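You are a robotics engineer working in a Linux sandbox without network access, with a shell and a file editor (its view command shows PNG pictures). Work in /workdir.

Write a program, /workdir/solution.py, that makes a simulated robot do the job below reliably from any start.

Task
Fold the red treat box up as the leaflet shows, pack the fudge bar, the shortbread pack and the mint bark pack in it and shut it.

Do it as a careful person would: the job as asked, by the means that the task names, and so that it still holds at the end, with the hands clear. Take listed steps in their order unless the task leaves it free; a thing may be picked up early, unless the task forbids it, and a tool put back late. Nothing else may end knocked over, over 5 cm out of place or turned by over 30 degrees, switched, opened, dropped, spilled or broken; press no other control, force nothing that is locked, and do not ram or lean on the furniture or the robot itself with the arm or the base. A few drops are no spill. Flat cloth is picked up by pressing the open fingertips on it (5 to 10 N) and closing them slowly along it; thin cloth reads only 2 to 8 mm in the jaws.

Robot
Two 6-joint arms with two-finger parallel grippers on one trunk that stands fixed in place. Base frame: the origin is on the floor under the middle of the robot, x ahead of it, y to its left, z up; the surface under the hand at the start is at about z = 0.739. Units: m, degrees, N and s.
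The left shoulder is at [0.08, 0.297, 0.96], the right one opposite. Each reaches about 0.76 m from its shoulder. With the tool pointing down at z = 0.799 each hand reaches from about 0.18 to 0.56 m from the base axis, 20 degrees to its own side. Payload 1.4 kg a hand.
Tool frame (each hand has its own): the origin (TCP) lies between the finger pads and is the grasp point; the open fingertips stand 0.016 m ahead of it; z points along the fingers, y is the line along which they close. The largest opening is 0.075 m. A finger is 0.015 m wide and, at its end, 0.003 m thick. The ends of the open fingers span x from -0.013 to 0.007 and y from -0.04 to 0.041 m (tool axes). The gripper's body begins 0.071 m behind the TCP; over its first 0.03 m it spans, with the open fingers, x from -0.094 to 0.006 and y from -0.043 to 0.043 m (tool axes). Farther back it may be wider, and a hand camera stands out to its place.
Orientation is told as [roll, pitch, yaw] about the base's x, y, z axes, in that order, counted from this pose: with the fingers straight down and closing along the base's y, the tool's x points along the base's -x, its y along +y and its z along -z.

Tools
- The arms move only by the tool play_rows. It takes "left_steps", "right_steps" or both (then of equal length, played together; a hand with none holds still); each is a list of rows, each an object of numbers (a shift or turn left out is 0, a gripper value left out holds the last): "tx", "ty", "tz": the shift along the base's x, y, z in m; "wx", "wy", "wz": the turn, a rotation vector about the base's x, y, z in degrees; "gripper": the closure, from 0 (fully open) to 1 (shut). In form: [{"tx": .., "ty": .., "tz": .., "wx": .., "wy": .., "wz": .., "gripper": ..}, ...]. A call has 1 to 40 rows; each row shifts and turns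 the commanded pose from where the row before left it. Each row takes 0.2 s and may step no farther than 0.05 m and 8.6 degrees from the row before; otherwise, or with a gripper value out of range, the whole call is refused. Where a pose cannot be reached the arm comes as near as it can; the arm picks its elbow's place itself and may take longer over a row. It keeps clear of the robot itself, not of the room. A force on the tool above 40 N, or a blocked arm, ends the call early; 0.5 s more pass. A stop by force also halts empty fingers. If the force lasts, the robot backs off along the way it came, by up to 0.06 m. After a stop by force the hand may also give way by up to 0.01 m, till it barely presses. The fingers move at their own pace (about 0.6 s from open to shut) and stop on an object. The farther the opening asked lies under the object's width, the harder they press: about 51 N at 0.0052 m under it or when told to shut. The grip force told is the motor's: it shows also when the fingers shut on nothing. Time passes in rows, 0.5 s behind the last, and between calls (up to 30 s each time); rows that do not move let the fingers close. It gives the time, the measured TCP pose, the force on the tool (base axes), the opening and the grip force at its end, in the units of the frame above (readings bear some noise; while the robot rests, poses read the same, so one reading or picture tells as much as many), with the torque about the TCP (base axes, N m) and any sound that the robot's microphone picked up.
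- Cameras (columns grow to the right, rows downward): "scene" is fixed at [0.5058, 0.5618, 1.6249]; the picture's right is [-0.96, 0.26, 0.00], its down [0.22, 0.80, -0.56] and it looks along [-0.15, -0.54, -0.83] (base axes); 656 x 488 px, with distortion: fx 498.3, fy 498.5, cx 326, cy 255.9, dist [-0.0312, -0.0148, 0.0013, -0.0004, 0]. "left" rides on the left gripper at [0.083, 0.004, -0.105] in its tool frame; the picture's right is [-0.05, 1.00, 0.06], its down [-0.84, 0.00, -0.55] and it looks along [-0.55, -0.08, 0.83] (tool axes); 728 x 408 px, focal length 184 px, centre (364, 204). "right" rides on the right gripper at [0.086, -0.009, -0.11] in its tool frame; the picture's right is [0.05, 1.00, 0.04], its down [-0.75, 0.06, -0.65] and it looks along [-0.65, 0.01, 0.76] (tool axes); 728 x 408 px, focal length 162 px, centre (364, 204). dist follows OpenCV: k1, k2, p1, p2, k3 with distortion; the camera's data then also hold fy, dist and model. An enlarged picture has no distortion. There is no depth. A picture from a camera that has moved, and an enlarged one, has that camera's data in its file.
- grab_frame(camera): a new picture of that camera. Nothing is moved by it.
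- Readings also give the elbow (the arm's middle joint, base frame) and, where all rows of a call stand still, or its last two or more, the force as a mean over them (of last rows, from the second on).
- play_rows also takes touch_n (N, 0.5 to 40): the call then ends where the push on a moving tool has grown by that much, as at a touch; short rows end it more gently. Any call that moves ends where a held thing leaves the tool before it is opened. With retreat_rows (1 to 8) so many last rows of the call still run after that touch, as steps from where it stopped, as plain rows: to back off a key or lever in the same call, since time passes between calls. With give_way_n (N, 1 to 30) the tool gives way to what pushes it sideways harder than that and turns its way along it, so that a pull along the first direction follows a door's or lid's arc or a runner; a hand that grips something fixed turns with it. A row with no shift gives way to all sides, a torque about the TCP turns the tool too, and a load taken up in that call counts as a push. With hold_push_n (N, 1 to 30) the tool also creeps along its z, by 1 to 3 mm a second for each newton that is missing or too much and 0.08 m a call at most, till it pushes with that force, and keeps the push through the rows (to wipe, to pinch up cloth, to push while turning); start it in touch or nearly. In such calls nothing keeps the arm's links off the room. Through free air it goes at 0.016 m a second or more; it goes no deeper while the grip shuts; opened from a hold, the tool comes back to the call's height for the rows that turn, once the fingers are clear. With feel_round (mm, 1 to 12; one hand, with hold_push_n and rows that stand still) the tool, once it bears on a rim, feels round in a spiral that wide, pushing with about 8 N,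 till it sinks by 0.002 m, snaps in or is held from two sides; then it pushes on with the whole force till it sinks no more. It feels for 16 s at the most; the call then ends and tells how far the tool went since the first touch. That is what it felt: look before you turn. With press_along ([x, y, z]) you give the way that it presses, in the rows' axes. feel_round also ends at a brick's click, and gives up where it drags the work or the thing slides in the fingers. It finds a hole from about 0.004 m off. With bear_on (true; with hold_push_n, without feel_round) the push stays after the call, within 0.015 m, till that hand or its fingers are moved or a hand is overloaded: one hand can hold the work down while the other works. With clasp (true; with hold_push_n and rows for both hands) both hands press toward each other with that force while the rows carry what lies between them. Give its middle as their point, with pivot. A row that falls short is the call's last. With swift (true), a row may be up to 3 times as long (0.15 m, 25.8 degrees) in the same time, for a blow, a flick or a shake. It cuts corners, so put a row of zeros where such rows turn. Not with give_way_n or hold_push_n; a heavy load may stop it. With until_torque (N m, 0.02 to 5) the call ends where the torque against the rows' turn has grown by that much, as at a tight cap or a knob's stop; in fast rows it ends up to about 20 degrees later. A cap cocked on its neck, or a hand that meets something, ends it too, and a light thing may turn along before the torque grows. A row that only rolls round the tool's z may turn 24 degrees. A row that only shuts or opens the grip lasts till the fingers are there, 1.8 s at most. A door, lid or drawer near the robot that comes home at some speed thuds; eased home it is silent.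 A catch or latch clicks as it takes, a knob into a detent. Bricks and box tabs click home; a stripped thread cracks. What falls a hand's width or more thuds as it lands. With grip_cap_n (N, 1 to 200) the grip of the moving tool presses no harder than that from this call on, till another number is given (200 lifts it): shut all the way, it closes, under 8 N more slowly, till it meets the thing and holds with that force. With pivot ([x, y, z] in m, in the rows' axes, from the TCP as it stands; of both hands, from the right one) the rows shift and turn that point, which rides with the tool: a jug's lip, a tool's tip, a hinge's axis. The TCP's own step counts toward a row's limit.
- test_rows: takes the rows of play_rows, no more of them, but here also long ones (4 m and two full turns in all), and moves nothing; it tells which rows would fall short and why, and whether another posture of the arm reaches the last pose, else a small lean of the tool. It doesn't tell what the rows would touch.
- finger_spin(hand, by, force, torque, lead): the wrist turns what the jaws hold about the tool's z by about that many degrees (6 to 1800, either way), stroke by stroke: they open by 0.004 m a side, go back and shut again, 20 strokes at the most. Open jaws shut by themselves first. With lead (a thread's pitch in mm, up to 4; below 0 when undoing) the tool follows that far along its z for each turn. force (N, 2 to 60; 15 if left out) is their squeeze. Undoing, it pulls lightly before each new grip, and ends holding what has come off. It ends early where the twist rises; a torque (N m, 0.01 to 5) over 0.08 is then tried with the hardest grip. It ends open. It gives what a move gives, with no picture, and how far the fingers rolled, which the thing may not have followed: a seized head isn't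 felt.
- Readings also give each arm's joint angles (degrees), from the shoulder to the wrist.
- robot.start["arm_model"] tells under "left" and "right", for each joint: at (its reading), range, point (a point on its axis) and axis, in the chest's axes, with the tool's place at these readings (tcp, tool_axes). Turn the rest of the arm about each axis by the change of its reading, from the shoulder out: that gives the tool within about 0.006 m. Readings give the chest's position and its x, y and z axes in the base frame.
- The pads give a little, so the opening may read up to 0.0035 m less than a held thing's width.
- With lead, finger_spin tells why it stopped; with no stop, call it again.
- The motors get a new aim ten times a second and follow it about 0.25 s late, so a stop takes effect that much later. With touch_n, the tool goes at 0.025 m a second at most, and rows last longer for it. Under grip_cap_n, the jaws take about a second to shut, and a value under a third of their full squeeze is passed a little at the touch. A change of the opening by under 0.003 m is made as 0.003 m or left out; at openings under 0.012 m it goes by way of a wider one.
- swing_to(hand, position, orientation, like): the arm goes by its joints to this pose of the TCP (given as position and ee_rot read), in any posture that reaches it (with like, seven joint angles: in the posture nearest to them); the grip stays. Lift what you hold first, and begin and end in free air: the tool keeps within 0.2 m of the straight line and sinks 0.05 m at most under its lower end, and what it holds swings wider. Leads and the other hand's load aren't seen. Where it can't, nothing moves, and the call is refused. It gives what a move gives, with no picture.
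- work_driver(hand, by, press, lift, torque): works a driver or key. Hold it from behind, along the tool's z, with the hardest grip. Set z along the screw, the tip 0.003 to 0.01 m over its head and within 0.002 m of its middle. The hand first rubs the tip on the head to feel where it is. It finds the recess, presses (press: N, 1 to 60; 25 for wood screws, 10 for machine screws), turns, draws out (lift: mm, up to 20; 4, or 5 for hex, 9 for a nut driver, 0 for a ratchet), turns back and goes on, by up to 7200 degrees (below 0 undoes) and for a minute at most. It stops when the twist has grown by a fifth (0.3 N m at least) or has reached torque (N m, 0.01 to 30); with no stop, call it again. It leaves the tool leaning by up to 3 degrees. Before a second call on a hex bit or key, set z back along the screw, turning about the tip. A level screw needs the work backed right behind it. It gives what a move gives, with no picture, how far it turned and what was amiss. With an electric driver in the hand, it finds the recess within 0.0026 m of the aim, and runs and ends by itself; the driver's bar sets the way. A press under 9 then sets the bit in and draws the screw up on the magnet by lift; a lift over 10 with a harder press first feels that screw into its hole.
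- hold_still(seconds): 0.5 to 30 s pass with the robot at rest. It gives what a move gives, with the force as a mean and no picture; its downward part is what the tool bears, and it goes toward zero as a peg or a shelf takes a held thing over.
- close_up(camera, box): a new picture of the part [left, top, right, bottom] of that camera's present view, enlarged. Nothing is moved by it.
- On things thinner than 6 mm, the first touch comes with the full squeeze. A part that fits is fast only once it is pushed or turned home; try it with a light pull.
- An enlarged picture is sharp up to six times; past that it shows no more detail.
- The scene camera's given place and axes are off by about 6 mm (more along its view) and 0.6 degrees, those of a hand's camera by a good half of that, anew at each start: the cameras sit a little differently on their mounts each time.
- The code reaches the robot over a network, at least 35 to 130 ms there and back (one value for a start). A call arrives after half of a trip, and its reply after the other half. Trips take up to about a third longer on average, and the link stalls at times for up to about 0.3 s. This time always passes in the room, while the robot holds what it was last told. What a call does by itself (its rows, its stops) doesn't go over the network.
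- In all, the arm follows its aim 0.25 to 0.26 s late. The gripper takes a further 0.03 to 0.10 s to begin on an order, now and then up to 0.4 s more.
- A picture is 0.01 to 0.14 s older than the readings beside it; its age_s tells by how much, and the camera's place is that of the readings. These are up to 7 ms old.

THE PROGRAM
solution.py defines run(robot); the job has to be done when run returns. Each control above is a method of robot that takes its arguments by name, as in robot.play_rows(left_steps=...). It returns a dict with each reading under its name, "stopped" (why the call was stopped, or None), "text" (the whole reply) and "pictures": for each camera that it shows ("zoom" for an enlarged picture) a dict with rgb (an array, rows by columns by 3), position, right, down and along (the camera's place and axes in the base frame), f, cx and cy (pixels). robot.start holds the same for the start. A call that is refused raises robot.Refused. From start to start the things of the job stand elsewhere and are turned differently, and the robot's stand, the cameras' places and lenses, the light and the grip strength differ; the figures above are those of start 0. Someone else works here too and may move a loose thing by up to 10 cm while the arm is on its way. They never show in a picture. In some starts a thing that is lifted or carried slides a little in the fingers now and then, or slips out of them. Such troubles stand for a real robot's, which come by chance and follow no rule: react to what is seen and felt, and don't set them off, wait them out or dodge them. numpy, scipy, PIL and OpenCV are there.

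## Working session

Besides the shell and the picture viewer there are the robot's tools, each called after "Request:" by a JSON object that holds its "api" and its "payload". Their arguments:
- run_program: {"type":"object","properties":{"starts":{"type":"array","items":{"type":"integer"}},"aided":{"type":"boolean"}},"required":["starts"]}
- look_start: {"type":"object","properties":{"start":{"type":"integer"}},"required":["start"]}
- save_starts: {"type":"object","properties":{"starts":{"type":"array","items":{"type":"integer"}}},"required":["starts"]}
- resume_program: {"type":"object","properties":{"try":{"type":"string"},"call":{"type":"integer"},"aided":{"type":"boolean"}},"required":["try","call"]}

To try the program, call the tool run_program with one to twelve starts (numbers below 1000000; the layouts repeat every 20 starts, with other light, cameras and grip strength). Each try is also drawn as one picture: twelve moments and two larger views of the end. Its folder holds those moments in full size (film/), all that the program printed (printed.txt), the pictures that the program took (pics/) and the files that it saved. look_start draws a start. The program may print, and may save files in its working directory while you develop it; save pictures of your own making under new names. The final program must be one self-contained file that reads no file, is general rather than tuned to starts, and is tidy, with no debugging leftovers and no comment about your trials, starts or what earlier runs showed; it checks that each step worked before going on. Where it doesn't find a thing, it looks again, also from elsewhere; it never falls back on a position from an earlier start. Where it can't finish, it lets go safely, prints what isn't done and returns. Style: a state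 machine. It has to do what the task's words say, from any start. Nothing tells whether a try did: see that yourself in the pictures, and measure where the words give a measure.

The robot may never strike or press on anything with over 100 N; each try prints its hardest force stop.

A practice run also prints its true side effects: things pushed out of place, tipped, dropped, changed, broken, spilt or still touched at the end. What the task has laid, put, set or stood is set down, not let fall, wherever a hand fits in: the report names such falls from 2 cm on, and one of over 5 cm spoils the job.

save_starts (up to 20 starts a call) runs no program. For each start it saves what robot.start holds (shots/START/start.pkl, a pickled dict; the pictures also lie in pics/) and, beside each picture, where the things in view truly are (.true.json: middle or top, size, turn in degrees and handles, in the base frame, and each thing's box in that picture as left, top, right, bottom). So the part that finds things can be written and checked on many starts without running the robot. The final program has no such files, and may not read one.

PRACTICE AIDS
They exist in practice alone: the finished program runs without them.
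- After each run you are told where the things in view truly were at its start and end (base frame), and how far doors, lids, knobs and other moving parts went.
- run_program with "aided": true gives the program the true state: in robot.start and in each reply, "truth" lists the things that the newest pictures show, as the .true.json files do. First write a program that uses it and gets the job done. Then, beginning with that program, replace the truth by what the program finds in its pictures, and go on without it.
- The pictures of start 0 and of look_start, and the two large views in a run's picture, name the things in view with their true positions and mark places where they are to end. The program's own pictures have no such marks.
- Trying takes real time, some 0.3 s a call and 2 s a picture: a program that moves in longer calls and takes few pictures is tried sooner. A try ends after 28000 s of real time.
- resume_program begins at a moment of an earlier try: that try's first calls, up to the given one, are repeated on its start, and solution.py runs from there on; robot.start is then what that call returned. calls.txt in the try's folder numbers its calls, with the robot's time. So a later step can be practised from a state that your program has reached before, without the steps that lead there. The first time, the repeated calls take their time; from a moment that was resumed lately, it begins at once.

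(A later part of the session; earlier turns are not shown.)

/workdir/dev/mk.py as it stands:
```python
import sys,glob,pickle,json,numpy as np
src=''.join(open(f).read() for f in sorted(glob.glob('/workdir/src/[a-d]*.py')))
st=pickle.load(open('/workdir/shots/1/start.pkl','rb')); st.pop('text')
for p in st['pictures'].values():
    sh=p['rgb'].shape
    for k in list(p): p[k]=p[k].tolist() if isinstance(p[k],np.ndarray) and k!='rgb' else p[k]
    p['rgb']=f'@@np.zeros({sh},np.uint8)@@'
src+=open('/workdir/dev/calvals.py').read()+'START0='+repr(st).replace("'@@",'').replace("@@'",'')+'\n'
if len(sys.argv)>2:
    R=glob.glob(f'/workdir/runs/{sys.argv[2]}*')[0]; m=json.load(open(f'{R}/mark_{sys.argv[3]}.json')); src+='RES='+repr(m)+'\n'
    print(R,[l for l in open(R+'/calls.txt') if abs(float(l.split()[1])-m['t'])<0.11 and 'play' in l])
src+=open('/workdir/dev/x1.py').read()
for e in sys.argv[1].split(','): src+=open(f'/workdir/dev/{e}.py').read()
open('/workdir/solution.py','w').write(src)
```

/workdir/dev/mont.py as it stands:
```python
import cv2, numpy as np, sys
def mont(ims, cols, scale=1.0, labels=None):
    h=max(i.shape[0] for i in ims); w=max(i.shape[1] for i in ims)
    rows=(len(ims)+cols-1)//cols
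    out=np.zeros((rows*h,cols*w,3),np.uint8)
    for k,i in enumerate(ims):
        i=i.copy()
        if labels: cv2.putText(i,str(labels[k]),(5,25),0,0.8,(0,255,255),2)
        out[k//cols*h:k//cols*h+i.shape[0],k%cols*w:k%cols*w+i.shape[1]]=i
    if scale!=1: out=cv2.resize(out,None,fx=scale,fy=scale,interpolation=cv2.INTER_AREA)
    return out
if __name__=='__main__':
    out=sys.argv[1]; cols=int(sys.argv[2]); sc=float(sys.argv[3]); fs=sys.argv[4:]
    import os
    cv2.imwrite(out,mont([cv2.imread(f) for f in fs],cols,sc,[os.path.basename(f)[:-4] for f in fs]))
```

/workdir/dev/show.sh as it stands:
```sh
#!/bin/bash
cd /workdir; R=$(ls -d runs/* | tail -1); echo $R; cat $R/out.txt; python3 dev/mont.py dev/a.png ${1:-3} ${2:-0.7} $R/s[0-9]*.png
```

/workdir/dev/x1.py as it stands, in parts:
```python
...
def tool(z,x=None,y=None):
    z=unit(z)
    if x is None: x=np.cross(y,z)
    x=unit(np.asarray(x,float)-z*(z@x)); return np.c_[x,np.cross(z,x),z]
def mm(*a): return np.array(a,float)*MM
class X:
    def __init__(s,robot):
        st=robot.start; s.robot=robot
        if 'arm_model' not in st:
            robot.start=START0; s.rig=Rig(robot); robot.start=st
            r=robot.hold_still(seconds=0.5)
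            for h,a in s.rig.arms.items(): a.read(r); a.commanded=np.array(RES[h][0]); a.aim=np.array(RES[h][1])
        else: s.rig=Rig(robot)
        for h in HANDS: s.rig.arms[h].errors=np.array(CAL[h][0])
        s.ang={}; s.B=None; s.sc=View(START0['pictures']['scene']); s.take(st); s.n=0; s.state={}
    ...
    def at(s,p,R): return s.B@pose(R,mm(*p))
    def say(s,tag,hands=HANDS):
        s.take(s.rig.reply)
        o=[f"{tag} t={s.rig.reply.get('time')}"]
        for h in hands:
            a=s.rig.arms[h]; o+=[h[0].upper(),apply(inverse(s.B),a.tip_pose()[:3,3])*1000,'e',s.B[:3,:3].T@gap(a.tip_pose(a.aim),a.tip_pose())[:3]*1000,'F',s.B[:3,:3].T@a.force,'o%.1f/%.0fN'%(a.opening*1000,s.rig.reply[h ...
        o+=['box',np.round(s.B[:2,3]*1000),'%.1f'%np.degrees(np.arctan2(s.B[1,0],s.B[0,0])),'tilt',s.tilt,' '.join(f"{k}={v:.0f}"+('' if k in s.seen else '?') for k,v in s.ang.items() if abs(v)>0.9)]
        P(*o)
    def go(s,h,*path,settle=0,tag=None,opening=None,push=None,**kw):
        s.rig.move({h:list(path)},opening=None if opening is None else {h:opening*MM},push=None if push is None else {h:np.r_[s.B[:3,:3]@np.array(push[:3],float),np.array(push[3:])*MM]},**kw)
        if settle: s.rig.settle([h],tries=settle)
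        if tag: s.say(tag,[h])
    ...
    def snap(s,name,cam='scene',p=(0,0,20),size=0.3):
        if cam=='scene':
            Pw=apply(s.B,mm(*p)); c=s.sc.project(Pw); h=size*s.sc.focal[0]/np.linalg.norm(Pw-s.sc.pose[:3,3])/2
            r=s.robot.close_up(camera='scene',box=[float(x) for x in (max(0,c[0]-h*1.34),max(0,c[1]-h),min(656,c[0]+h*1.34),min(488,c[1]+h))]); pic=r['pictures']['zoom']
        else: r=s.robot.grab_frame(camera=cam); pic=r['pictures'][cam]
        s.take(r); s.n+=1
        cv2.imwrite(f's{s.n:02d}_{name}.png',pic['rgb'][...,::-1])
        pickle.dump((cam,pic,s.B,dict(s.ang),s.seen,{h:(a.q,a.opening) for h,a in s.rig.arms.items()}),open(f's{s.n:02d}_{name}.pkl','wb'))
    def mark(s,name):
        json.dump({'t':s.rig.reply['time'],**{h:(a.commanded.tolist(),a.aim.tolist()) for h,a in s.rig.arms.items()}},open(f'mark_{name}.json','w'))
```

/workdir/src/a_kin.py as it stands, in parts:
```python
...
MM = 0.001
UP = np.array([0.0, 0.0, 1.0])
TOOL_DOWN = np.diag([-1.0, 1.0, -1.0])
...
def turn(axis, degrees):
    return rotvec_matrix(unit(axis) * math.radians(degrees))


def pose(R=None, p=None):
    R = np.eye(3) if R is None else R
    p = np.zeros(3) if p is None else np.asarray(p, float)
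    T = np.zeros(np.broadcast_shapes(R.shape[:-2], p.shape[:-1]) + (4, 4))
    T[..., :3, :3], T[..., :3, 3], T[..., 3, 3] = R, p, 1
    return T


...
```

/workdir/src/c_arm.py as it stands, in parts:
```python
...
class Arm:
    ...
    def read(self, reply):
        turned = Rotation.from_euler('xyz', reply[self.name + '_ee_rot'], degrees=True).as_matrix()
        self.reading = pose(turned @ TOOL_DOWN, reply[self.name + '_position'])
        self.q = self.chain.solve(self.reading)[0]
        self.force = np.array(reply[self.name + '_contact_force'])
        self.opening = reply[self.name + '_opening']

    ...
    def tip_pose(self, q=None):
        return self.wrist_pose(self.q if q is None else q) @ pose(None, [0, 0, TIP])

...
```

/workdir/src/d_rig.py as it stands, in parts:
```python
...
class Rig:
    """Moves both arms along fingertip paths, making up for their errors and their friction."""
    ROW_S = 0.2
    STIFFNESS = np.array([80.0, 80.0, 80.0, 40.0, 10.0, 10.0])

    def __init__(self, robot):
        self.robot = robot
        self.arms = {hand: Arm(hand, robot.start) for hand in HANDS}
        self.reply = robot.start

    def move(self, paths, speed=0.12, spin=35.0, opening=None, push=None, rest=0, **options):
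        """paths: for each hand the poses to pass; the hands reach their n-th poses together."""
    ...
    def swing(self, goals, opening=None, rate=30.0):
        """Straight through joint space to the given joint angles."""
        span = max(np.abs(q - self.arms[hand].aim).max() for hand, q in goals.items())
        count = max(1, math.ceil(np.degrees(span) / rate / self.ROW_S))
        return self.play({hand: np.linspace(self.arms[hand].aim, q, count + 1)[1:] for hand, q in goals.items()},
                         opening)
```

Request:
{"api": "resume_program", "payload": {"try": "015_start1", "call": 21, "aided": true}}

```text
start 1: the program crashed; ended at 27 s after 0 calls; force stops 0; side effects: treat box is still touched; picture: runs/016_start1/film.png
truly, at the start (base frame, m): red treat box middle [0.365, 0.037, 0.74], turned -179.0 degrees; fudge bar middle [0.206, 0.441, 0.749], turned -117.0 degrees; red treat box inside top [0.365, 0.035, 0.742], turned -179.0 degrees; shortbread pack middle [0.525, 0.138, 0.748], turned -92.0 degrees; mint bark pack middle [0.586, -0.322, 0.748], turned 9.0 degrees; red treat box wall top middle [0.363, 0.181, 0.74], turned to -0.0 degrees (shut 90.0, open 0.0); red treat box front wall middle [0.363, 0.153, 0.74], turned to -0.0 degrees (shut 90.0, open 0.0); red treat box inner wall middle [0.362, 0.208, 0.74], turned to 0.0 degrees (shut 90.0, open 0.0); red treat box right front ear middle [0.252, 0.153, 0.74], turned to -0.0 degrees (shut 90.0, open 0.0); red treat box left front ear middle [0.474, 0.156, 0.74], turned to -0.0 degrees (shut 90.0, open 0.0); red treat box right back ear middle [0.255, -0.081, 0.74], turned to 0.0 degrees (shut 90.0, open 0.0); red treat box right side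 middle [0.253, 0.035, 0.74], turned to 0.0 degrees (shut 90.0, open 0.0); red treat box back wall middle [0.366, -0.08, 0.74], turned to -0.0 degrees (shut 90.0, open 0.0); red treat box left side middle [0.476, 0.038, 0.74], turned to 0.0 degrees (shut 90.0, open 0.0); red treat box right lid wing middle [0.267, -0.195, 0.74], turned to 0.0 degrees (shut 90.0, open 0.0); red treat box lid middle [0.368, -0.191, 0.74], turned to 0.0 degrees (shut 90.0, open 0.0)
truly, at the end (base frame, m): red treat box middle [0.361, 0.035, 0.74], turned -179.0 degrees; fudge bar middle [0.206, 0.441, 0.749], turned -117.0 degrees; red treat box inside top [0.361, 0.033, 0.742], turned -179.0 degrees; shortbread pack middle [0.525, 0.138, 0.748], turned -92.0 degrees; mint bark pack middle [0.586, -0.322, 0.748], turned 9.0 degrees; red treat box left side middle [0.47, 0.037, 0.75], turned to 24.5 degrees (shut 90.0, open 0.0); red treat box left front ear middle [0.468, 0.154, 0.75], turned to -0.0 degrees (shut 90.0, open 0.0); red treat box front wall middle [0.359, 0.151, 0.74], turned to 0.1 degrees (shut 90.0, open 0.0); red treat box left back ear middle [0.471, -0.079, 0.75], turned to 0.0 degrees (shut 90.0, open 0.0); red treat box wall top middle [0.358, 0.179, 0.74], turned to -0.0 degrees (shut 90.0, open 0.0); red treat box back wall middle [0.363, -0.081, 0.74], turned to 0.0 degrees (shut 90.0, open 0.0); red treat box inner wall middle [0.358, 0.207, 0.74], turned to -0.0 degrees (shut 90.0, open 0.0); red treat box lid flap middle [0.366, -0.299, 0.74], turned to 0.0 degrees (shut 90.0, open 0.0); red treat box right side middle [0.25, 0.033, 0.74], turned to 0.0 degrees (shut 90.0, open 0.0); red treat box lid middle [0.364, -0.192, 0.74], turned to -0.0 degrees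 (shut 90.0, open 0.0); red treat box right front ear middle [0.248, 0.151, 0.74], turned to 0.0 degrees (shut 90.0, open 0.0)
truly, parts that move: red treat box wall top turns from 90 (shut) to 0 (open) degrees: -0 at the start, -0 to -0 on the way, -0 at the end; red treat box front wall turns from 90 (shut) to 0 (open) degrees: -0 at the start, -0 to 0.1 on the way, 0.1 at the end; red treat box inner wall turns from 90 (shut) to 0 (open) degrees: 0 at the start, 0 to 0 on the way, -0 at the end; red treat box right front ear turns from 90 (shut) to 0 (open) degrees: -0 at the start, -0 to -0 on the way, 0 at the end; red treat box left front ear turns from 90 (shut) to 0 (open) degrees: -0 at the start, -0 to -0 on the way, -0 at the end; red treat box right back ear turns from 90 (shut) to 0 (open) degrees: 0 at the start, 0 to 0 on the way, 0 at the end; red treat box right side turns from 90 (shut) to 0 (open) degrees: 0 at the start, 0 to 0 on the way, 0 at the end; red treat box back wall turns from 90 (shut) to 0 (open) degrees: -0 at the start, -0 to 0.1 on the way, 0 at the end
Traceback (most recent call last):
  File "solution.py", line 513, in run
    x=X(robot); x.say('start',[]); B=x.B.copy()
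  File "solution.py", line 466, in __init__
    else: s.rig=Rig(robot)
                ~~~^^^^^^^
  File "solution.py", line 356, in __init__
    self.arms = {hand: Arm(hand, robot.start) for hand in HANDS}
                       ~~~^^^^^^^^^^^^^^^^^^^
  File "solution.py", line 301, in __init__
    self.mount = inverse(self.reading) @ View(start['pictures'][name]).told
                                              ~~~~~~~~~~~~~~~~~^^^^^^
KeyError: 'left'
```

```bash
cd /workdir && dev/show.sh 3 0.6
```

```text
runs/016_start1[ WARN:0@0.009] global loadsave.cpp:275 findDecoder imread_('runs/016_start1/s[0-9]*.png'): can't open/read file: check file path/integrity
Traceback (most recent call last):
  File "/workdir/dev/mont.py", line 15, in <module>
    cv2.imwrite(out,mont([cv2.imread(f) for f in fs],cols,sc,[os.path.basename(f)[:-4] for f in fs]))
                    ~~~~^^^^^^^^^^^^^^^^^^^^^^^^^^^^^^^^^^^^^^^^^^^^^^^^^^^^^^^^^^^^^^^^^^^^^^^^^^^^
  File "/workdir/dev/mont.py", line 3, in mont
    h=max(i.shape[0] for i in ims); w=max(i.shape[1] for i in ims)
  File "/workdir/dev/mont.py", line 3, in <genexpr>
    h=max(i.shape[0] for i in ims); w=max(i.shape[1] for i in ims)
          ^^^^^^^
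AttributeError: 'NoneType' object has no attribute 'shape'
```

```bash
cd /workdir && sed -i "s/if 'arm_model' not in st:/if 'RES' in globals():/" dev/x1.py && python3 dev/mk.py e8 015 up
```

```text
/workdir/runs/015_start1 ['21 26.5 s play_rows\n']
```

Request:
{"api": "resume_program", "payload": {"try": "015_start1", "call": 21, "aided": true}}

```text
start 1: the program ran to its end; ended at 89 s after 37 calls; force stops 0; side effects: the hand isn't clear of treat box; picture: runs/017_start1/film.png
truly, at the start (base frame, m): red treat box middle [0.365, 0.037, 0.74], turned -179.0 degrees; fudge bar middle [0.206, 0.441, 0.749], turned -117.0 degrees; red treat box inside top [0.365, 0.035, 0.742], turned -179.0 degrees; shortbread pack middle [0.525, 0.138, 0.748], turned -92.0 degrees; mint bark pack middle [0.586, -0.322, 0.748], turned 9.0 degrees; red treat box wall top middle [0.363, 0.181, 0.74], turned to -0.0 degrees (shut 90.0, open 0.0); red treat box front wall middle [0.363, 0.153, 0.74], turned to -0.0 degrees (shut 90.0, open 0.0); red treat box inner wall middle [0.362, 0.208, 0.74], turned to 0.0 degrees (shut 90.0, open 0.0); red treat box right front ear middle [0.252, 0.153, 0.74], turned to -0.0 degrees (shut 90.0, open 0.0); red treat box left front ear middle [0.474, 0.156, 0.74], turned to -0.0 degrees (shut 90.0, open 0.0); red treat box right back ear middle [0.255, -0.081, 0.74], turned to 0.0 degrees (shut 90.0, open 0.0); red treat box right side middle [0.253, 0.035, 0.74], turned to 0.0 degrees (shut 90.0, open 0.0); red treat box back wall middle [0.366, -0.08, 0.74], turned to -0.0 degrees (shut 90.0, open 0.0); red treat box left side middle [0.476, 0.038, 0.74], turned to 0.0 degrees (shut 90.0, open 0.0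); red treat box right lid wing middle [0.267, -0.195, 0.74], turned to 0.0 degrees (shut 90.0, open 0.0); red treat box lid middle [0.368, -0.191, 0.74], turned to 0.0 degrees (shut 90.0, open 0.0)
truly, at the end (base frame, m): red treat box middle [0.321, 0.016, 0.74], turned 178.0 degrees; fudge bar middle [0.206, 0.441, 0.749], turned -117.0 degrees; red treat box inside top [0.321, 0.015, 0.742], turned 178.0 degrees; shortbread pack middle [0.525, 0.138, 0.748], turned -92.0 degrees; mint bark pack middle [0.586, -0.322, 0.748], turned 9.0 degrees; red treat box left side middle [0.417, 0.012, 0.763], turned to 67.6 degrees (shut 90.0, open 0.0); red treat box left front ear middle [0.422, 0.13, 0.763], turned to -0.0 degrees (shut 90.0, open 0.0); red treat box front wall middle [0.326, 0.132, 0.74], turned to 0.1 degrees (shut 90.0, open 0.0); red treat box left back ear middle [0.412, -0.103, 0.763], turned to 0.0 degrees (shut 90.0, open 0.0); red treat box wall top middle [0.327, 0.16, 0.74], turned to -0.0 degrees (shut 90.0, open 0.0); red treat box inner wall middle [0.328, 0.188, 0.74], turned to 0.0 degrees (shut 90.0, open 0.0); red treat box back wall middle [0.316, -0.1, 0.74], turned to -0.0 degrees (shut 90.0, open 0.0); red treat box lid flap middle [0.307, -0.317, 0.74], turned to 0.0 degrees (shut 90.0, open 0.0); red treat box right side middle [0.21, 0.021, 0.74], turned to 0.5 degrees (shut 90.0, open 0.0); red treat box lid middle [0.312, -0.211, 0.74], turned to 0.0 degrees (shut 90.0, open 0.0); red treat box left lid wing middle [0.413, -0.218, 0.74], turned to 0.0 degrees (shut 90.0, open 0.0)
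truly, parts that move: red treat box wall top turns from 90 (shut) to 0 (open) degrees: -0 at the start, -0 to -0 on the way, -0 at the end; red treat box front wall turns from 90 (shut) to 0 (open) degrees: -0 at the start, -0 to 0.2 on the way, 0.1 at the end; red treat box inner wall turns from 90 (shut) to 0 (open) degrees: 0 at the start, 0 to 0 on the way, 0 at the end; red treat box right front ear turns from 90 (shut) to 0 (open) degrees: -0 at the start, -0 to 0.1 on the way, 0.1 at the end; red treat box left front ear turns from 90 (shut) to 0 (open) degrees: -0 at the start, -0 to -0 on the way, -0 at the end; red treat box right back ear turns from 90 (shut) to 0 (open) degrees: 0 at the start, 0 to 0 on the way, 0 at the end; red treat box right side turns from 90 (shut) to 0 (open) degrees: 0 at the start, 0 to 0.5 on the way, 0.5 at the end; red treat box back wall turns from 90 (shut) to 0 (open) degrees: -0 at the start, -0 to 0.2 on the way, -0 at the end
```

```bash
cd /workdir && dev/show.sh 3 0.6
```

```text
runs/017_start1
start t=0.0 box [361. 35.] -179.1 tilt 0 side-=24?
press t=33.3 L [-106.3 -22.4 -5. ] e [ 9.7 -0.8 -5.5] F [-5.3 4.4 25.4] o65.6/0N r [-0.2 -2.5 -0.3] box [356. 33.] -178.8 tilt 0 side-=24
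pinch t=34.9 L [-99.4 -20.7 -4.8] e [10.5 0.9 -5.3] F [-5.1 3.1 24.4] o54.8/10N r [ 0.4 -2.7 -0.3] box [356. 33.] -178.8 tilt 0 side-=25
up15 t=37.1 L [-97.1 -20.7 1.6] e [12.4 0.9 -6. ] F [-3.2 2.3 27.5] o51.7/11N r [ 1. -3.3 -0.4] box [356. 33.] -178.8 tilt 0 side-=44
up30 t=38.7 L [-93.8 -20.6 4.6] e [11.5 1. -8.9] F [ 0.5 -0.6 29.1] o46.6/8N r [ 1.3 -3.5 -0.6] box [356. 33.] -178.8 tilt 0 side-=61
up45 t=40.4 L [-94.6 -20.3 5.2] e [ 5.7 1.6 -11.8] F [ 5.9 -4.9 34.8] o40.7/10N r [ 1.6 -1.5 -0.7] box [355. 32.] -178.8 tilt 0 side-=74
up55 t=42.3 L [-92.6 -19.4 8.3] e [ 2.7 2.6 -8.9] F [ 5.9 -3. 31.5] o40.0/13N r [ 1.8 1.1 -1.2] box [355. 32.] -178.8 tilt 0 side-=87
open t=44.3 L [-108.4 -15.1 31. ] e [-4.7 7.4 1.8] F [0.6 0.3 0.2] o69.5/0N r [ 1.9 0.9 -0.6] box [355. 32.] -178.7 tilt 0 side-=44
press t=49.9 L [-106. -21.6 -3.6] e [ 4.1 -1.5 -4.1] F [ 1.1 -1.7 25.6] o69.7/0N r [-0. -1.5 0.1] box [356. 32.] -178.8 tilt 0 side-=42
pinch t=52.5 L [-86.3 -22. -4.1] e [ 9.8 -1.9 -4.6] F [-2.9 1.9 23.8] o33.9/2N r [ 0.2 -2.7 0.3] box [356. 32.] -178.8 tilt 0 side-=63
up10 t=54.1 L [-76. -22.1 -2.8] e [17.8 -2. -6.2] F [-3.3 3. 26.3] o14.5/11N r [ 0.4 -4.4 0.2] box [356. 32.] -178.8 tilt 0 side-=96
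up20 t=56.1 L [-73.9 -21.4 -2.2] e [10. -1.4 -5.2] F [-1.3 -0.6 28.4] o13.2/11N r [ 1. -3.1 -0. ] box [356. 32.] -178.8 tilt 0 side-=110
up30 t=58.0 L [-78.3 -20.6 -4.5] e [ 7.7 -0.1 -8.3] F [ 2.3 -3. 28.3] o2.2/40N r [ 1.4 -1.6 -0.1] box [353. 30.] -178.2 tilt 0 side-=120
open t=60.0 L [-97.3 -21.3 8.9] e [-3.1 -0.8 0.3] F [ 4.4 -4. 8.3] o32.3/0N r [0.4 0.3 0.4] box [353. 30.] -178.2 tilt 0 side-=82
clamp t=63.6 L [-98.5 -18.7 6.3] e [-0.7 1.6 0.3] F [ 4.7 -3. 3.8] o18.7/1N r [0.1 0.1 0.1] box [342. 28.] -177.3 tilt 0 side-=66
over40 t=66.5 L [-88.8 -19.8 4.6] e [ 6.6 0.1 -0. ] F [-0.3 0.5 12. ] o9.7/21N r [-0.5 -3.4 -1.1] box [340. 32.] -179.1 tilt 0 side-=114
free t=68.9 L [-103.5 -22.3 6.6] e [-4.5 1.1 0.6] F [ 8.9 -6.8 1.7] o60.1/0N r [0.2 1.1 0.2] box [340. 29.] -179.4 tilt 0 side-=63
clamp t=72.2 L [-98.7 -21.8 2.9] e [ 0.6 -0.4 -3.1] F [ 2.4 -1.9 2.3] o21.6/0N r [-0.1 -0.2 0.1] box [328. 26.] -178.6 tilt 0 side-=64
over50 t=75.7 L [-89.8 -22.2 7. ] e [4.2 2.3 3.2] F [ 1.3 0.3 16. ] o15.2/26N r [-1.3 -3.1 -1.5] box [327. 27.] 178.9 tilt 0 side-=118
free t=78.6 L [-106. -25. 7.] e [-8.3 2.2 1. ] F [ 7.5 -5.3 1.6] o60.3/0N r [0.7 2.1 0.5] box [329. 22.] 180.0 tilt 0 side-=65
clamp t=81.9 L [-98. -20.6 5.8] e [-1.1 0.8 -0.2] F [ 1.4 -1.5 1.6] o21.6/0N r [-0.1 0. 0. ] box [319. 20.] -179.5 tilt 0 side-=65
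over60 t=85.7 L [-89.9 -23. 9.7] e [-0.2 5.6 6.7] F [ 1. 1.3 11.7] o19.4/20N r [-0.9 -0.4 -1.1] box [319. 17.] 177.7 tilt 0 side-=124
free t=88.5 L [-103.9 -26.5 7.3] e [-10.8 3.4 1.3] F [ 6.8 -5.5 1. ] o59.6/0N r [0.7 2.5 0.6] box [321. 16.] 177.6 tilt 0 side-=68
```

```bash
cd /workdir; cat > dev/e9.py <<'E'

def run(robot):
    x=X(robot); x.say('start',[]); B=x.B.copy()
    h='left'; R=tool([0,0,-1],x=[0.7,-1,0]); v=-45
    Rr=tool([0,-0.8,-1],x=[1,0,0])
    a=x.rig.arms[h]; T=a.tip_pose(a.aim)
    x.go(h,T@pose(None,[0,0,-0.07]),x.at((-130,v,70),R),grip_cap_n=200)
    x.go(h,x.at((-120,v,30),R),opening=0,tag='out')
    x.swing('right',x.at((0,55,90),Rr),opening=0)
    x.go('right',x.at((0,55,15),Rr)); x.go('right',x.at((0,55,3),Rr),speed=0.02)
    x.go('right',x.at((0,55,3),Rr),push=(-5,0,-25),tag='press')
    def on(th,r=38):
        c,s=math.cos(th/57.3),math.sin(th/57.3)
        return x.at((-86.5-r*c-5*s,v,r*s-1.5*c),R),np.array([s,0,c])
    for top in (140,155,170,178):
        for th in (90,110,125,140,155,170,178):
            if th>top: break
            T,n=on(th); x.go(h,T,speed=0.03,push=n*(6+th*0.08)*(th>top-32),tag=f'th{th}' if th>=top-15 or top==140 else None)
        x.snap('down','left')
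        x.go(h,on(140,40)[0],on(110,40)[0],x.at((-115,v,36),R),speed=0.04,tag='free')
    x.snap('end',p=(-60,0,30),size=0.25)
E
python3 dev/mk.py e9 017 up; python3 dev/dry.py 2>&1 | tail -5
```

```text
/workdir/runs/017_start1 ['43 60.0 s play_rows\n']
dry ok
```

Request:
{"api": "resume_program", "payload": {"try": "017_start1", "call": 43, "aided": true}}

```text
start 1: the program ran to its end; ended at 111 s after 38 calls; force stops 0; side effects: treat box is still touched; picture: runs/018_start1/film.png
truly, at the start (base frame, m): red treat box middle [0.365, 0.037, 0.74], turned -179.0 degrees; fudge bar middle [0.206, 0.441, 0.749], turned -117.0 degrees; red treat box inside top [0.365, 0.035, 0.742], turned -179.0 degrees; shortbread pack middle [0.525, 0.138, 0.748], turned -92.0 degrees; mint bark pack middle [0.586, -0.322, 0.748], turned 9.0 degrees; red treat box wall top middle [0.363, 0.181, 0.74], turned to -0.0 degrees (shut 90.0, open 0.0); red treat box front wall middle [0.363, 0.153, 0.74], turned to -0.0 degrees (shut 90.0, open 0.0); red treat box inner wall middle [0.362, 0.208, 0.74], turned to 0.0 degrees (shut 90.0, open 0.0); red treat box right front ear middle [0.252, 0.153, 0.74], turned to -0.0 degrees (shut 90.0, open 0.0); red treat box left front ear middle [0.474, 0.156, 0.74], turned to -0.0 degrees (shut 90.0, open 0.0); red treat box right back ear middle [0.255, -0.081, 0.74], turned to 0.0 degrees (shut 90.0, open 0.0); red treat box right side middle [0.253, 0.035, 0.74], turned to 0.0 degrees (shut 90.0, open 0.0); red treat box back wall middle [0.366, -0.08, 0.74], turned to -0.0 degrees (shut 90.0, open 0.0); red treat box left side middle [0.476, 0.038, 0.74], turned to 0.0 degrees (shut 90.0, open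 0.0); red treat box right lid wing middle [0.267, -0.195, 0.74], turned to 0.0 degrees (shut 90.0, open 0.0); red treat box lid middle [0.368, -0.191, 0.74], turned to 0.0 degrees (shut 90.0, open 0.0)
truly, at the end (base frame, m): red treat box middle [0.335, 0.028, 0.74], turned -174.0 degrees; fudge bar middle [0.206, 0.441, 0.749], turned -117.0 degrees; red treat box inside top [0.335, 0.027, 0.742], turned -174.0 degrees; shortbread pack middle [0.525, 0.138, 0.748], turned -92.0 degrees; mint bark pack middle [0.586, -0.322, 0.748], turned 9.0 degrees; red treat box back wall middle [0.346, -0.087, 0.74], turned to 0.0 degrees (shut 90.0, open 0.0); red treat box left side middle [0.425, 0.037, 0.765], turned to 80.6 degrees (shut 90.0, open 0.0); red treat box left front ear middle [0.413, 0.154, 0.764], turned to -0.0 degrees (shut 90.0, open 0.0); red treat box left back ear middle [0.45, -0.073, 0.762], turned to -31.4 degrees (shut 90.0, open 0.0); red treat box right back ear middle [0.235, -0.097, 0.74], turned to 0.1 degrees (shut 90.0, open 0.0); red treat box right side middle [0.224, 0.018, 0.74], turned to 0.0 degrees (shut 90.0, open 0.0); red treat box front wall middle [0.323, 0.144, 0.74], turned to 0.1 degrees (shut 90.0, open 0.0); red treat box wall top middle [0.321, 0.172, 0.74], turned to -0.0 degrees (shut 90.0, open 0.0); red treat box lid middle [0.357, -0.198, 0.74], turned to -0.0 degrees (shut 90.0, open 0.0); red treat box inner wall middle [0.318, 0.199, 0.74], turned to -0.0 degrees (shut 90.0, open 0.0); red treat box right lid wing middle [0.256, -0.211, 0.74], turned to 0.0 degrees (shut 90.0, open 0.0)
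truly, parts that move: red treat box wall top turns from 90 (shut) to 0 (open) degrees: -0 at the start, -0 to -0 on the way, -0 at the end; red treat box front wall turns from 90 (shut) to 0 (open) degrees: -0 at the start, -0 to 0.1 on the way, 0.1 at the end; red treat box inner wall turns from 90 (shut) to 0 (open) degrees: 0 at the start, 0 to 0 on the way, -0 at the end; red treat box right front ear turns from 90 (shut) to 0 (open) degrees: -0 at the start, -0 to 0.1 on the way, 0 at the end; red treat box left front ear turns from 90 (shut) to 0 (open) degrees: -0 at the start, -0 to -0 on the way, -0 at the end; red treat box right back ear turns from 90 (shut) to 0 (open) degrees: 0 at the start, 0 to 0.1 on the way, 0.1 at the end; red treat box right side turns from 90 (shut) to 0 (open) degrees: 0 at the start, 0 to 0 on the way, 0 at the end; red treat box back wall turns from 90 (shut) to 0 (open) degrees: -0 at the start, -0 to 0.1 on the way, 0 at the end
```

```bash
cd /workdir && dev/show.sh 3 0.6
```

```text
runs/018_start1
start t=0.0 box [353. 30.] -178.2 tilt 0 side-=82?
out t=65.0 L [-133.5 -43.7 27.3] e [ 4.8 -3.7 -2.7] F [-10.9 7.2 -1.2] o0.0/42N r [-0.8 -1.6 -0.2] box [336. 30.] -176.2 tilt 0 side-=62
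press t=71.3 R [ 0.4 58.1 -1.4] e [ 0.4 3.1 -4.4] F [ 5.3 -2.1 22. ] o0.0/36N r [ 1.6 0. -0.1] box [336. 30.] -176.1 tilt 0 side-=62
th90 t=73.5 L [-102.5 -42.5 37.8] e [-11.1 2.4 -0.2] F [-9.5 5. -1.6] o0.0/42N r [ 0.8 1.6 -0.2] box [336. 30.] -176.1 tilt 0 side-=81
th110 t=75.0 L [-83.5 -37.1 28.6] e [-5.2 8.2 -7.6] F [-15.1 0.1 5.5] o0.0/42N r [2.2 1. 0.1] box [336. 30.] -176.1 tilt 0 side-=100 back ear-=-41
th125 t=76.0 L [-82.9 -34.7 22.8] e [-14.1 10.3 -9.2] F [-15.6 0.6 5.9] o0.0/42N r [ 3.4 2.5 -0.2] box [336. 30.] -176.1 tilt 0 side-=101 back ear-=-44
th140 t=77.1 L [-83.1 -32.8 16.4] e [-22.5 12.2 -9.1] F [-15.3 -1. 8.6] o0.0/42N r [ 4.1 3.6 -0.2] box [336. 30.] -176.1 tilt 0 side-=104 back ear-=-50
free t=79.9 L [-116.6 -45.9 37.3] e [-1.3 -1. 1.3] F [ 9.6 -6.2 0.9] o0.0/42N r [-0.4 0.5 0.1] box [336. 30.] -176.0 tilt 0 side-=78 back ear-=-23
th140 t=84.8 L [-83.1 -37.4 16.1] e [-22.4 7.6 -9.4] F [-14.8 -0.3 8.8] o0.0/43N r [ 2.7 4.2 -0. ] box [336. 29.] -175.9 tilt 0 side-=105 back ear-=-51
th155 t=85.8 L [-84.1 -35.7 8.5] e [-29.6 9.2 -8.9] F [-12.2 -1.5 11.5] o0.0/42N r [ 3.4 5.1 -0.1] box [336. 29.] -175.8 tilt 0 side-=107 back ear-=-55
free t=88.8 L [-116.6 -45.7 37.8] e [-1.6 -0.7 1.8] F [10.4 -6.3 0.2] o0.0/42N r [-0.3 0.7 0.2] box [336. 29.] -175.8 tilt 0 side-=79 back ear-=-27
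th155 t=94.8 L [-83.8 -36.2 9.6] e [-29.5 8.7 -7.8] F [-13.1 -1.2 11. ] o0.0/42N r [3. 5.6 0.2] box [336. 29.] -175.6 tilt 0 side-=107 back ear-=-55
th170 t=95.8 L [-86.7 -34.8 -2.4] e [-36.7 10.2 -10.5] F [-9.8 -3.4 13.1] o0.0/42N r [3.2 6.3 0.1] box [336. 29.] -175.6 tilt 0 side-=110 back ear-=-60
free t=99.0 L [-116.9 -46.1 36.3] e [-0.9 -1.4 0.3] F [ 9.9 -5.8 0.9] o0.0/42N r [-0.2 0.6 0.3] box [335. 29.] -175.1 tilt 0 side-=80 back ear-=-30
th170 t=106.2 L [-86.5 -34.7 -2.7] e [-36.2 10.1 -10.8] F [-9.7 -2.3 14.5] o0.0/42N r [3. 6.8 0.4] box [335. 29.] -174.9 tilt 0 side-=110 back ear-=-58
th178 t=107.1 L [-86.5 -35.5 -4.5] e [-37.8 9.7 -7.3] F [-9.7 0.3 15.9] o0.0/42N r [2.9 6.8 0.2] box [335. 29.] -174.9 tilt 0 side-=111 back ear-=-59
free t=110.5 L [-116.1 -45.1 36.9] e [-0.4 -0.8 0.9] F [ 9. -6.7 0.7] o0.0/42N r [-0.2 0.6 0.2] box [335. 28.] -174.5 tilt 0 side-=81 back ear-=-31
```

View /workdir/dev/a.png

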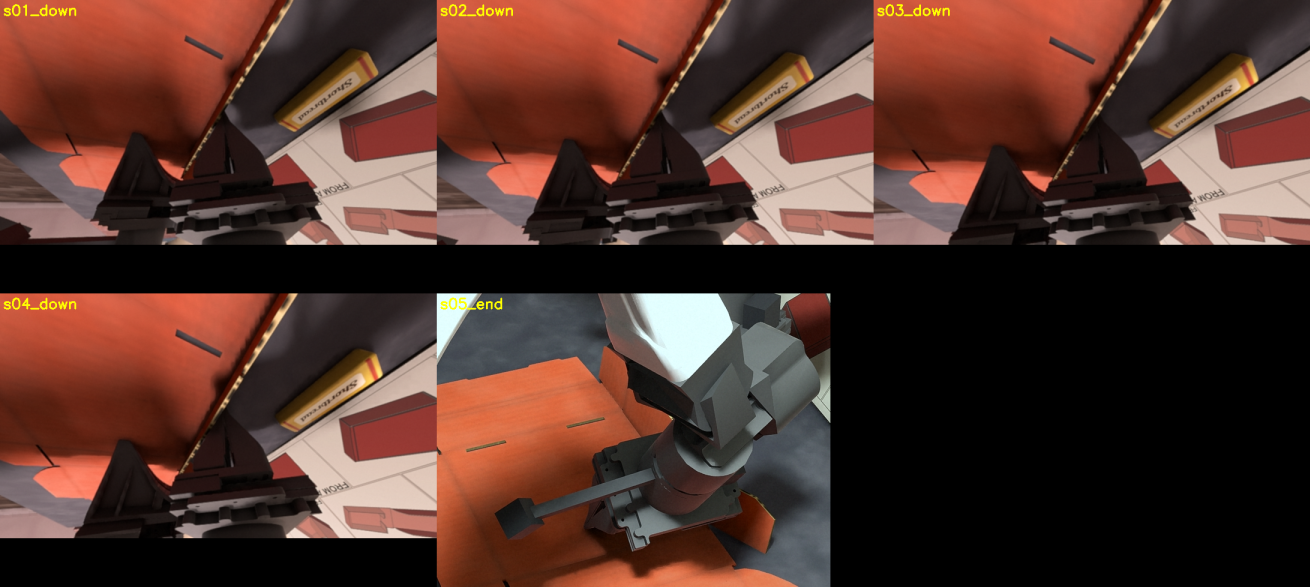

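```bash
cd /workdir && python3 - <<'E'
s=open('src/d_rig.py').read()
s=s.replace("STIFFNESS = np.array([80.0, 80.0, 80.0, 40.0, 10.0, 10.0])","STIFFNESS = np.array([75.0, 74.0, 72.0, 29.0, 9.0, 9.0])")
open('src/d_rig.py','w').write(s)
E
cat > dev/p1.py <<'E'

def crease(u,v,out): return pose(turn(UP,out),mm(u,v,0))
def pinch_fold(x,h,C,L,sg,stages,name):
    "C: crease frame in box frame (x outward); sg: tool y = sg*outward"
    arm=x.rig.arms[h]
    def hand(psi,w,d,z=1.0):
        c,s=math.cos(psi/57.3),math.sin(psi/57.3); e=np.array([c,0,s])
        return B@C@pose(tool([s,0,-c],y=sg*e),(np.array([-d,0,z])+e*w/2)*MM)
    def push(f,w,fx=0): return (*(C[:3,:3]@[fx,0,-f]),-sg*w/2)
    for k,(d,psis,ws) in enumerate(stages):
        B=x.B.copy()
        if k==0:
            x.swing(h,hand(-4,74,d,70),opening=74)
            x.go(h,hand(-4,74,d,12),settle=2)
            x.go(h,hand(-2.5,74,d),speed=0.02,push=push(4,74)); p0=-2.5; w=L+d
        else:
            x.go(h,hand(20,74,d,10),hand(0,74,d,10),settle=1)
            x.go(h,hand(0,74,d),speed=0.02,push=push(4,74)); p0=0; w=L*math.cos(x.ang[name]/57.3)+d
        x.go(h,hand(p0,74,d),push=push(32,74))
        x.go(h,hand(p0,w,d),opening=0,push=push(32,w),grip_cap_n=14,rest=3,speed=0.015,tag='pinch')
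        for a in psis:
            w=arm.opening*1000
            x.go(h,hand(a,w-2,d),spin=15,push=push(32,w),tag=f'up{a}')
        for w in ws:
            x.go(h,hand(a,w,d),opening=w,grip_cap_n=40,speed=0.01,push=push(34,w),tag=f'w{w}')
        x.snap(name,h)
        x.go(h,hand(a,74,d),opening=74,push=push(8,74),speed=0.05,rest=1,tag='open')
    x.go(h,hand(10,74,d-15,15),hand(0,74,d-15,70),tag='free')
E
cat > dev/e10.py <<'E'

def run(robot):
    x=X(robot); x.say('start',[])
    x.rig.move({'right':[pose(TOOL_DOWN,[0.33,-0.33,0.9])]})
    pinch_fold(x,'left',crease(-86.5,-10,180),49,1,[(18,(10,25,45),()),(27,(15,30,42,52),(36,28,20,14,8))],'side-')
    x.mark('far')
E
python3 dev/mk.py p1,e10; python3 dev/dry.py 2>&1 | tail -3
```

```text
    x.go(h,hand(0,74,d),speed=0.02,push=push(4,74)); p0=0; w=L*math.cos(x.ang[name]/57.3)+d
                                                                        ~~~~~^^^^^^
KeyError: 'side-'
```

Request:
{"api": "run_program", "payload": {"starts": [1], "aided": true}}

```text
start 1: the program crashed; ended at 48 s after 30 calls; force stops 1, the hardest at 41 N; side effects: none; picture: runs/019_start1/film.png
truly, at the start (base frame, m): red treat box middle [0.365, 0.037, 0.74], turned -179.0 degrees; fudge bar middle [0.206, 0.441, 0.749], turned -117.0 degrees; red treat box inside top [0.365, 0.035, 0.742], turned -179.0 degrees; shortbread pack middle [0.525, 0.138, 0.748], turned -92.0 degrees; mint bark pack middle [0.586, -0.322, 0.748], turned 9.0 degrees; red treat box wall top middle [0.363, 0.181, 0.74], turned to -0.0 degrees (shut 90.0, open 0.0); red treat box front wall middle [0.363, 0.153, 0.74], turned to -0.0 degrees (shut 90.0, open 0.0); red treat box inner wall middle [0.362, 0.208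, 0.74], turned to 0.0 degrees (shut 90.0, open 0.0); red treat box right front ear middle [0.252, 0.153, 0.74], turned to -0.0 degrees (shut 90.0, open 0.0); red treat box left front ear middle [0.474, 0.156, 0.74], turned to -0.0 degrees (shut 90.0, open 0.0); red treat box right back ear middle [0.255, -0.081, 0.74], turned to 0.0 degrees (shut 90.0, open 0.0); red treat box right side middle [0.253, 0.035, 0.74], turned to 0.0 degrees (shut 90.0, open 0.0); red treat box back wall middle [0.366, -0.08, 0.74], turned to -0.0 degrees (shut 90.0, open 0.0); red treat box left side middle [0.476, 0.038, 0.74], turned to 0.0 degrees (shut 90.0, open 0.0); red treat box right lid wing middle [0.267, -0.195, 0.74], turned to 0.0 degrees (shut 90.0, open 0.0); red treat box lid middle [0.368, -0.191, 0.74], turned to 0.0 degrees (shut 90.0, open 0.0)
truly, at the end (base frame, m): red treat box middle [0.368, 0.024, 0.74], turned 178.0 degrees; fudge bar middle [0.206, 0.441, 0.749], turned -117.0 degrees; red treat box inside top [0.368, 0.023, 0.742], turned 178.0 degrees; shortbread pack middle [0.525, 0.138, 0.748], turned -92.0 degrees; mint bark pack middle [0.586, -0.322, 0.748], turned 9.0 degrees; red treat box left side middle [0.463, 0.021, 0.764], turned to 71.3 degrees (shut 90.0, open 0.0); red treat box lid flap middle [0.355, -0.309, 0.74], turned to 0.0 degrees (shut 90.0, open 0.0); treat box leaflet middle [0.679, 0.13, 0.871], turned -88.0 degrees; red treat box left back ear middle [0.458, -0.095, 0.763], turned to -1.2 degrees (shut 90.0, open 0.0); red treat box lid middle [0.359, -0.203, 0.74], turned to 0.0 degrees (shut 90.0, open 0.0); red treat box left front ear middle [0.468, 0.138, 0.763], turned to -1.1 degrees (shut 90.0, open 0.0); red treat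 box right lid wing middle [0.258, -0.202, 0.74], turned to 0.0 degrees (shut 90.0, open 0.0); red treat box left lid wing middle [0.46, -0.21, 0.74], turned to 0.0 degrees (shut 90.0, open 0.0); red treat box back wall middle [0.364, -0.092, 0.74], turned to -0.0 degrees (shut 90.0, open 0.0); red treat box front wall middle [0.373, 0.141, 0.74], turned to 0.0 degrees (shut 90.0, open 0.0); red treat box wall top middle [0.374, 0.168, 0.74], turned to -0.0 degrees (shut 90.0, open 0.0)
truly, parts that move: red treat box wall top turns from 90 (shut) to 0 (open) degrees: -0 at the start, -0 to -0 on the way, -0 at the end; red treat box front wall turns from 90 (shut) to 0 (open) degrees: -0 at the start, -0 to 0.1 on the way, 0 at the end; red treat box inner wall turns from 90 (shut) to 0 (open) degrees: 0 at the start, 0 to 0 on the way, -0 at the end; red treat box right front ear turns from 90 (shut) to 0 (open) degrees: -0 at the start, -0 to 0.1 on the way, 0.1 at the end; red treat box left front ear turns from 90 (shut) to 0 (open) degrees: -0 at the start, -2 to -0 on the way, -1.1 at the end; red treat box right back ear turns from 90 (shut) to 0 (open) degrees: 0 at the start, 0 to 0 on the way, 0 at the end; red treat box right side turns from 90 (shut) to 0 (open) degrees: 0 at the start, 0 to 0 on the way, 0 at the end; red treat box back wall turns from 90 (shut) to 0 (open) degrees: -0 at the start, -0 to 0.1 on the way, -0 at the end
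NOTE 34.4 stopped in row 4 (left hand): the force on the tool passed its limit at 41 N (the readings are from after the stop); the commanded pose is now the measured one ['stops so far: 1, the hardest at 41 N', 'stopped in row 4 (left hand): the force on the tool passed its limit at 41 N (the readings are from after the stop); the commanded pose is now the measured one']
NOTE 35.8 None ['stops so far: 1, the hardest at 41 N']
NOTE 37.9 None ['stops so far: 1, the hardest at 41 N']
NOTE 39.5 None ['stops so far: 1, the hardest at 41 N']
NOTE 41.0 None ['stops so far: 1, the hardest at 41 N']
NOTE 42.1 None ['stops so far: 1, the hardest at 41 N']
NOTE 43.7 None ['stops so far: 1, the hardest at 41 N']
NOTE 46.1 None ['stops so far: 1, the hardest at 41 N']
NOTE 48.4 None ["left hand out of reach, approached as far as the arm can: row 8 (row 8: the arm can't take that pose from this posture; short by 0.005 m and 1.0 degrees)", 'stops so far: 1, the hardest at 41 N']
Traceback (most recent call last):
  File "solution.py", line 542, in run
    pinch_fold(x,'left',crease(-86.5,-10,180),49,1,[(18,(10,25,45),()),(27,(15,30,42,52),(36,28,20,14,8))],'side-')
    ~~~~~~~~~~^^^^^^^^^^^^^^^^^^^^^^^^^^^^^^^^^^^^^^^^^^^^^^^^^^^^^^^^^^^^^^^^^^^^^^^^^^^^^^^^^^^^^^^^^^^^^^^^^^^^^
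  File "solution.py", line 537, in pinch_fold
    x.go(h,hand(10,74,d-15,15),hand(0,74,d-15,70),tag='free')
    ~~~~^^^^^^^^^^^^^^^^^^^^^^^^^^^^^^^^^^^^^^^^^^^^^^^^^^^^^
  File "solution.py", line 492, in go
    s.rig.move({h:list(path)},opening=None if opening is None else {h:opening*MM},push=None if push is None else {h:np.r_[s.B[:3,:3]@np.array(push[:3],float),np.array(push[3:])*MM]},**kw)
    ~~~~~~~~~~^^^^^^^^^^^^^^^^^^^^^^^^^^^^^^^^^^^^^^^^^^^^^^^^^^^^^^^^^^^^^^^^^^^^^^^^^^^^^^^^^^^^^^^^^^^^^^^^^^^^^^^^^^^^^^^^^^^^^^^^^^^^^^^^^^^^^^^^^^^^^^^^^^^^^^^^^^^^^^^^^^^^^^^^^^^^^
  File "solution.py", line 380, in move
    return self.play(tracks, opening, push, rest, **options)
           ~~~~~~~~~^^^^^^^^^^^^^^^^^^^^^^^^^^^^^^^^^^^^^^^^
  File "solution.py", line 418, in play
    raise Trouble('a hand fell short of its path')
<run_path>.Trouble: a hand fell short of its path
```

```bash
cd /workdir && dev/show.sh 2 0.8
```

```text
runs/019_start1
start t=0.0 box [365. 37.] -179.1 tilt 0 
pinch t=13.8 L [-97.4 -11.3 -6. ] e [ 3. -0.9 -5.5] F [-7.7 5.7 27.3] o68.9/14N r [-0.7 -0.3 -0.2] box [366. 37.] -179.3 tilt 0 
up10 t=15.4 L [-94.6 -10.2 0.3] e [ 5.3 -0. -6.5] F [-5.5 1.7 29.5] o68.0/10N r [ 1.3 -2.5 -0.5] box [366. 37.] -179.3 tilt 0 side-=16
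up25 t=17.6 L [-88.8 -11.2 4. ] e [ 8. -0.9 -11. ] F [-2.8 -0.3 31.1] o64.9/12N r [ 1.2 -2.4 -1.1] box [366. 37.] -179.3 tilt 0 side-=38
up45 t=20.2 L [-94.7 -9.1 7.1] e [ -1.9 2.2 -16.2] F [-1.8 -2.5 29.1] o45.3/2N r [ 3.1 0.4 -0.7] box [363. 35.] -179.1 tilt 0 side-=51
open t=21.8 L [-111.8 -7.5 28.1] e [-10.2 4.8 0.9] F [-1.9 -0.1 2.5] o73.5/0N r [ 2.6 1.5 -0.1] box [358. 34.] -178.8 tilt 0 side-=27
pinch t=28.4 L [-90. -11.6 -5.4] e [11.4 -2. -6.4] F [-6.6 4.7 28.2] o71.3/13N r [-0.7 -2.6 -0.1] box [351. 32.] -177.9 tilt 0 side-=28
up15 t=30.0 L [-83.5 -12.6 -0.5] e [ 16. -2.9 -10.5] F [-1.7 1.6 29.1] o64.7/6N r [ 0.3 -4.2 -0.4] box [351. 32.] -177.9 tilt 0 side-=53
up30 t=32.7 L [-69.9 -14.8 -0.9] e [ 23.4 -4.6 -17.6] F [ 3. -1.5 33. ] o34.5/0N r [ 0.7 -5.2 0.2] box [351. 32.] -177.9 tilt 0 side-=103
up42 t=34.4 L [-72.7 -11.1 8.1] e [ 5.3 -0.5 -3.8] F [ 0.6 -1. 2.2] o11.9/2N r [ 1.5 -1.7 0.7] box [352. 32.] -177.9 tilt 0 front ear-=-1 side-=130 back ear-=-1
up52 t=35.8 L [-75.1 -9.4 9.3] e [-3.9 1.8 4.4] F [ 1.6 -0.3 9.2] o2.6/14N r [ 2.2 -3.9 -2.7] box [349. 32.] -178.7 tilt 0 front ear-=-2 side-=137 back ear-=-2
w36 t=37.9 L [-83.2 -10.2 15.4] e [-3.9 1.2 0.2] F [ 2.3 -3.1 3.3] o35.6/0N r [ 1.2 -2.5 -1.9] box [349. 32.] -178.7 tilt 0 front ear-=-1 side-=106 back ear-=-1
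w28 t=39.5 L [-80.6 -5.3 12.3] e [-3.8 6.2 0.2] F [-2.4 1.9 5.6] o27.7/0N r [ 3.1 -2.9 -2.7] box [349. 32.] -178.7 tilt 0 front ear-=-1 side-=114 back ear-=-1
w20 t=41.0 L [-78.2 -4.9 9.4] e [-3.5 6.8 0.5] F [-3.8 0.9 5.9] o19.8/0N r [ 3.8 -3.5 -2.7] box [349. 32.] -178.7 tilt 0 front ear-=-1 side-=123 back ear-=-1
w14 t=42.1 L [-75.7 -4.9 7. ] e [-2.8 6.8 0.5] F [-2.6 1. 5.2] o13.2/1N r [ 3.9 -4.1 -2.9] box [349. 32.] -178.7 tilt 0 front ear-=-1 side-=131 back ear-=-1
w8 t=43.7 L [-75. -4.6 6.3] e [-4. 7.1 2.2] F [-1.7 -1.2 8.4] o7.7/3N r [ 4.2 -4. -2.8] box [349. 32.] -178.7 tilt 0 front ear-=-1 side-=135 back ear-=-1
open t=46.1 L [-148.4 18.1 111.9] e [-77.7 42. 81.7] F [ 3.4 -2.7 0.6] o73.9/0N r [ 2.9 16. -3.1] box [368. 24.] 177.7 tilt 0 front ear-=-1 side-=71 back ear-=-1
```

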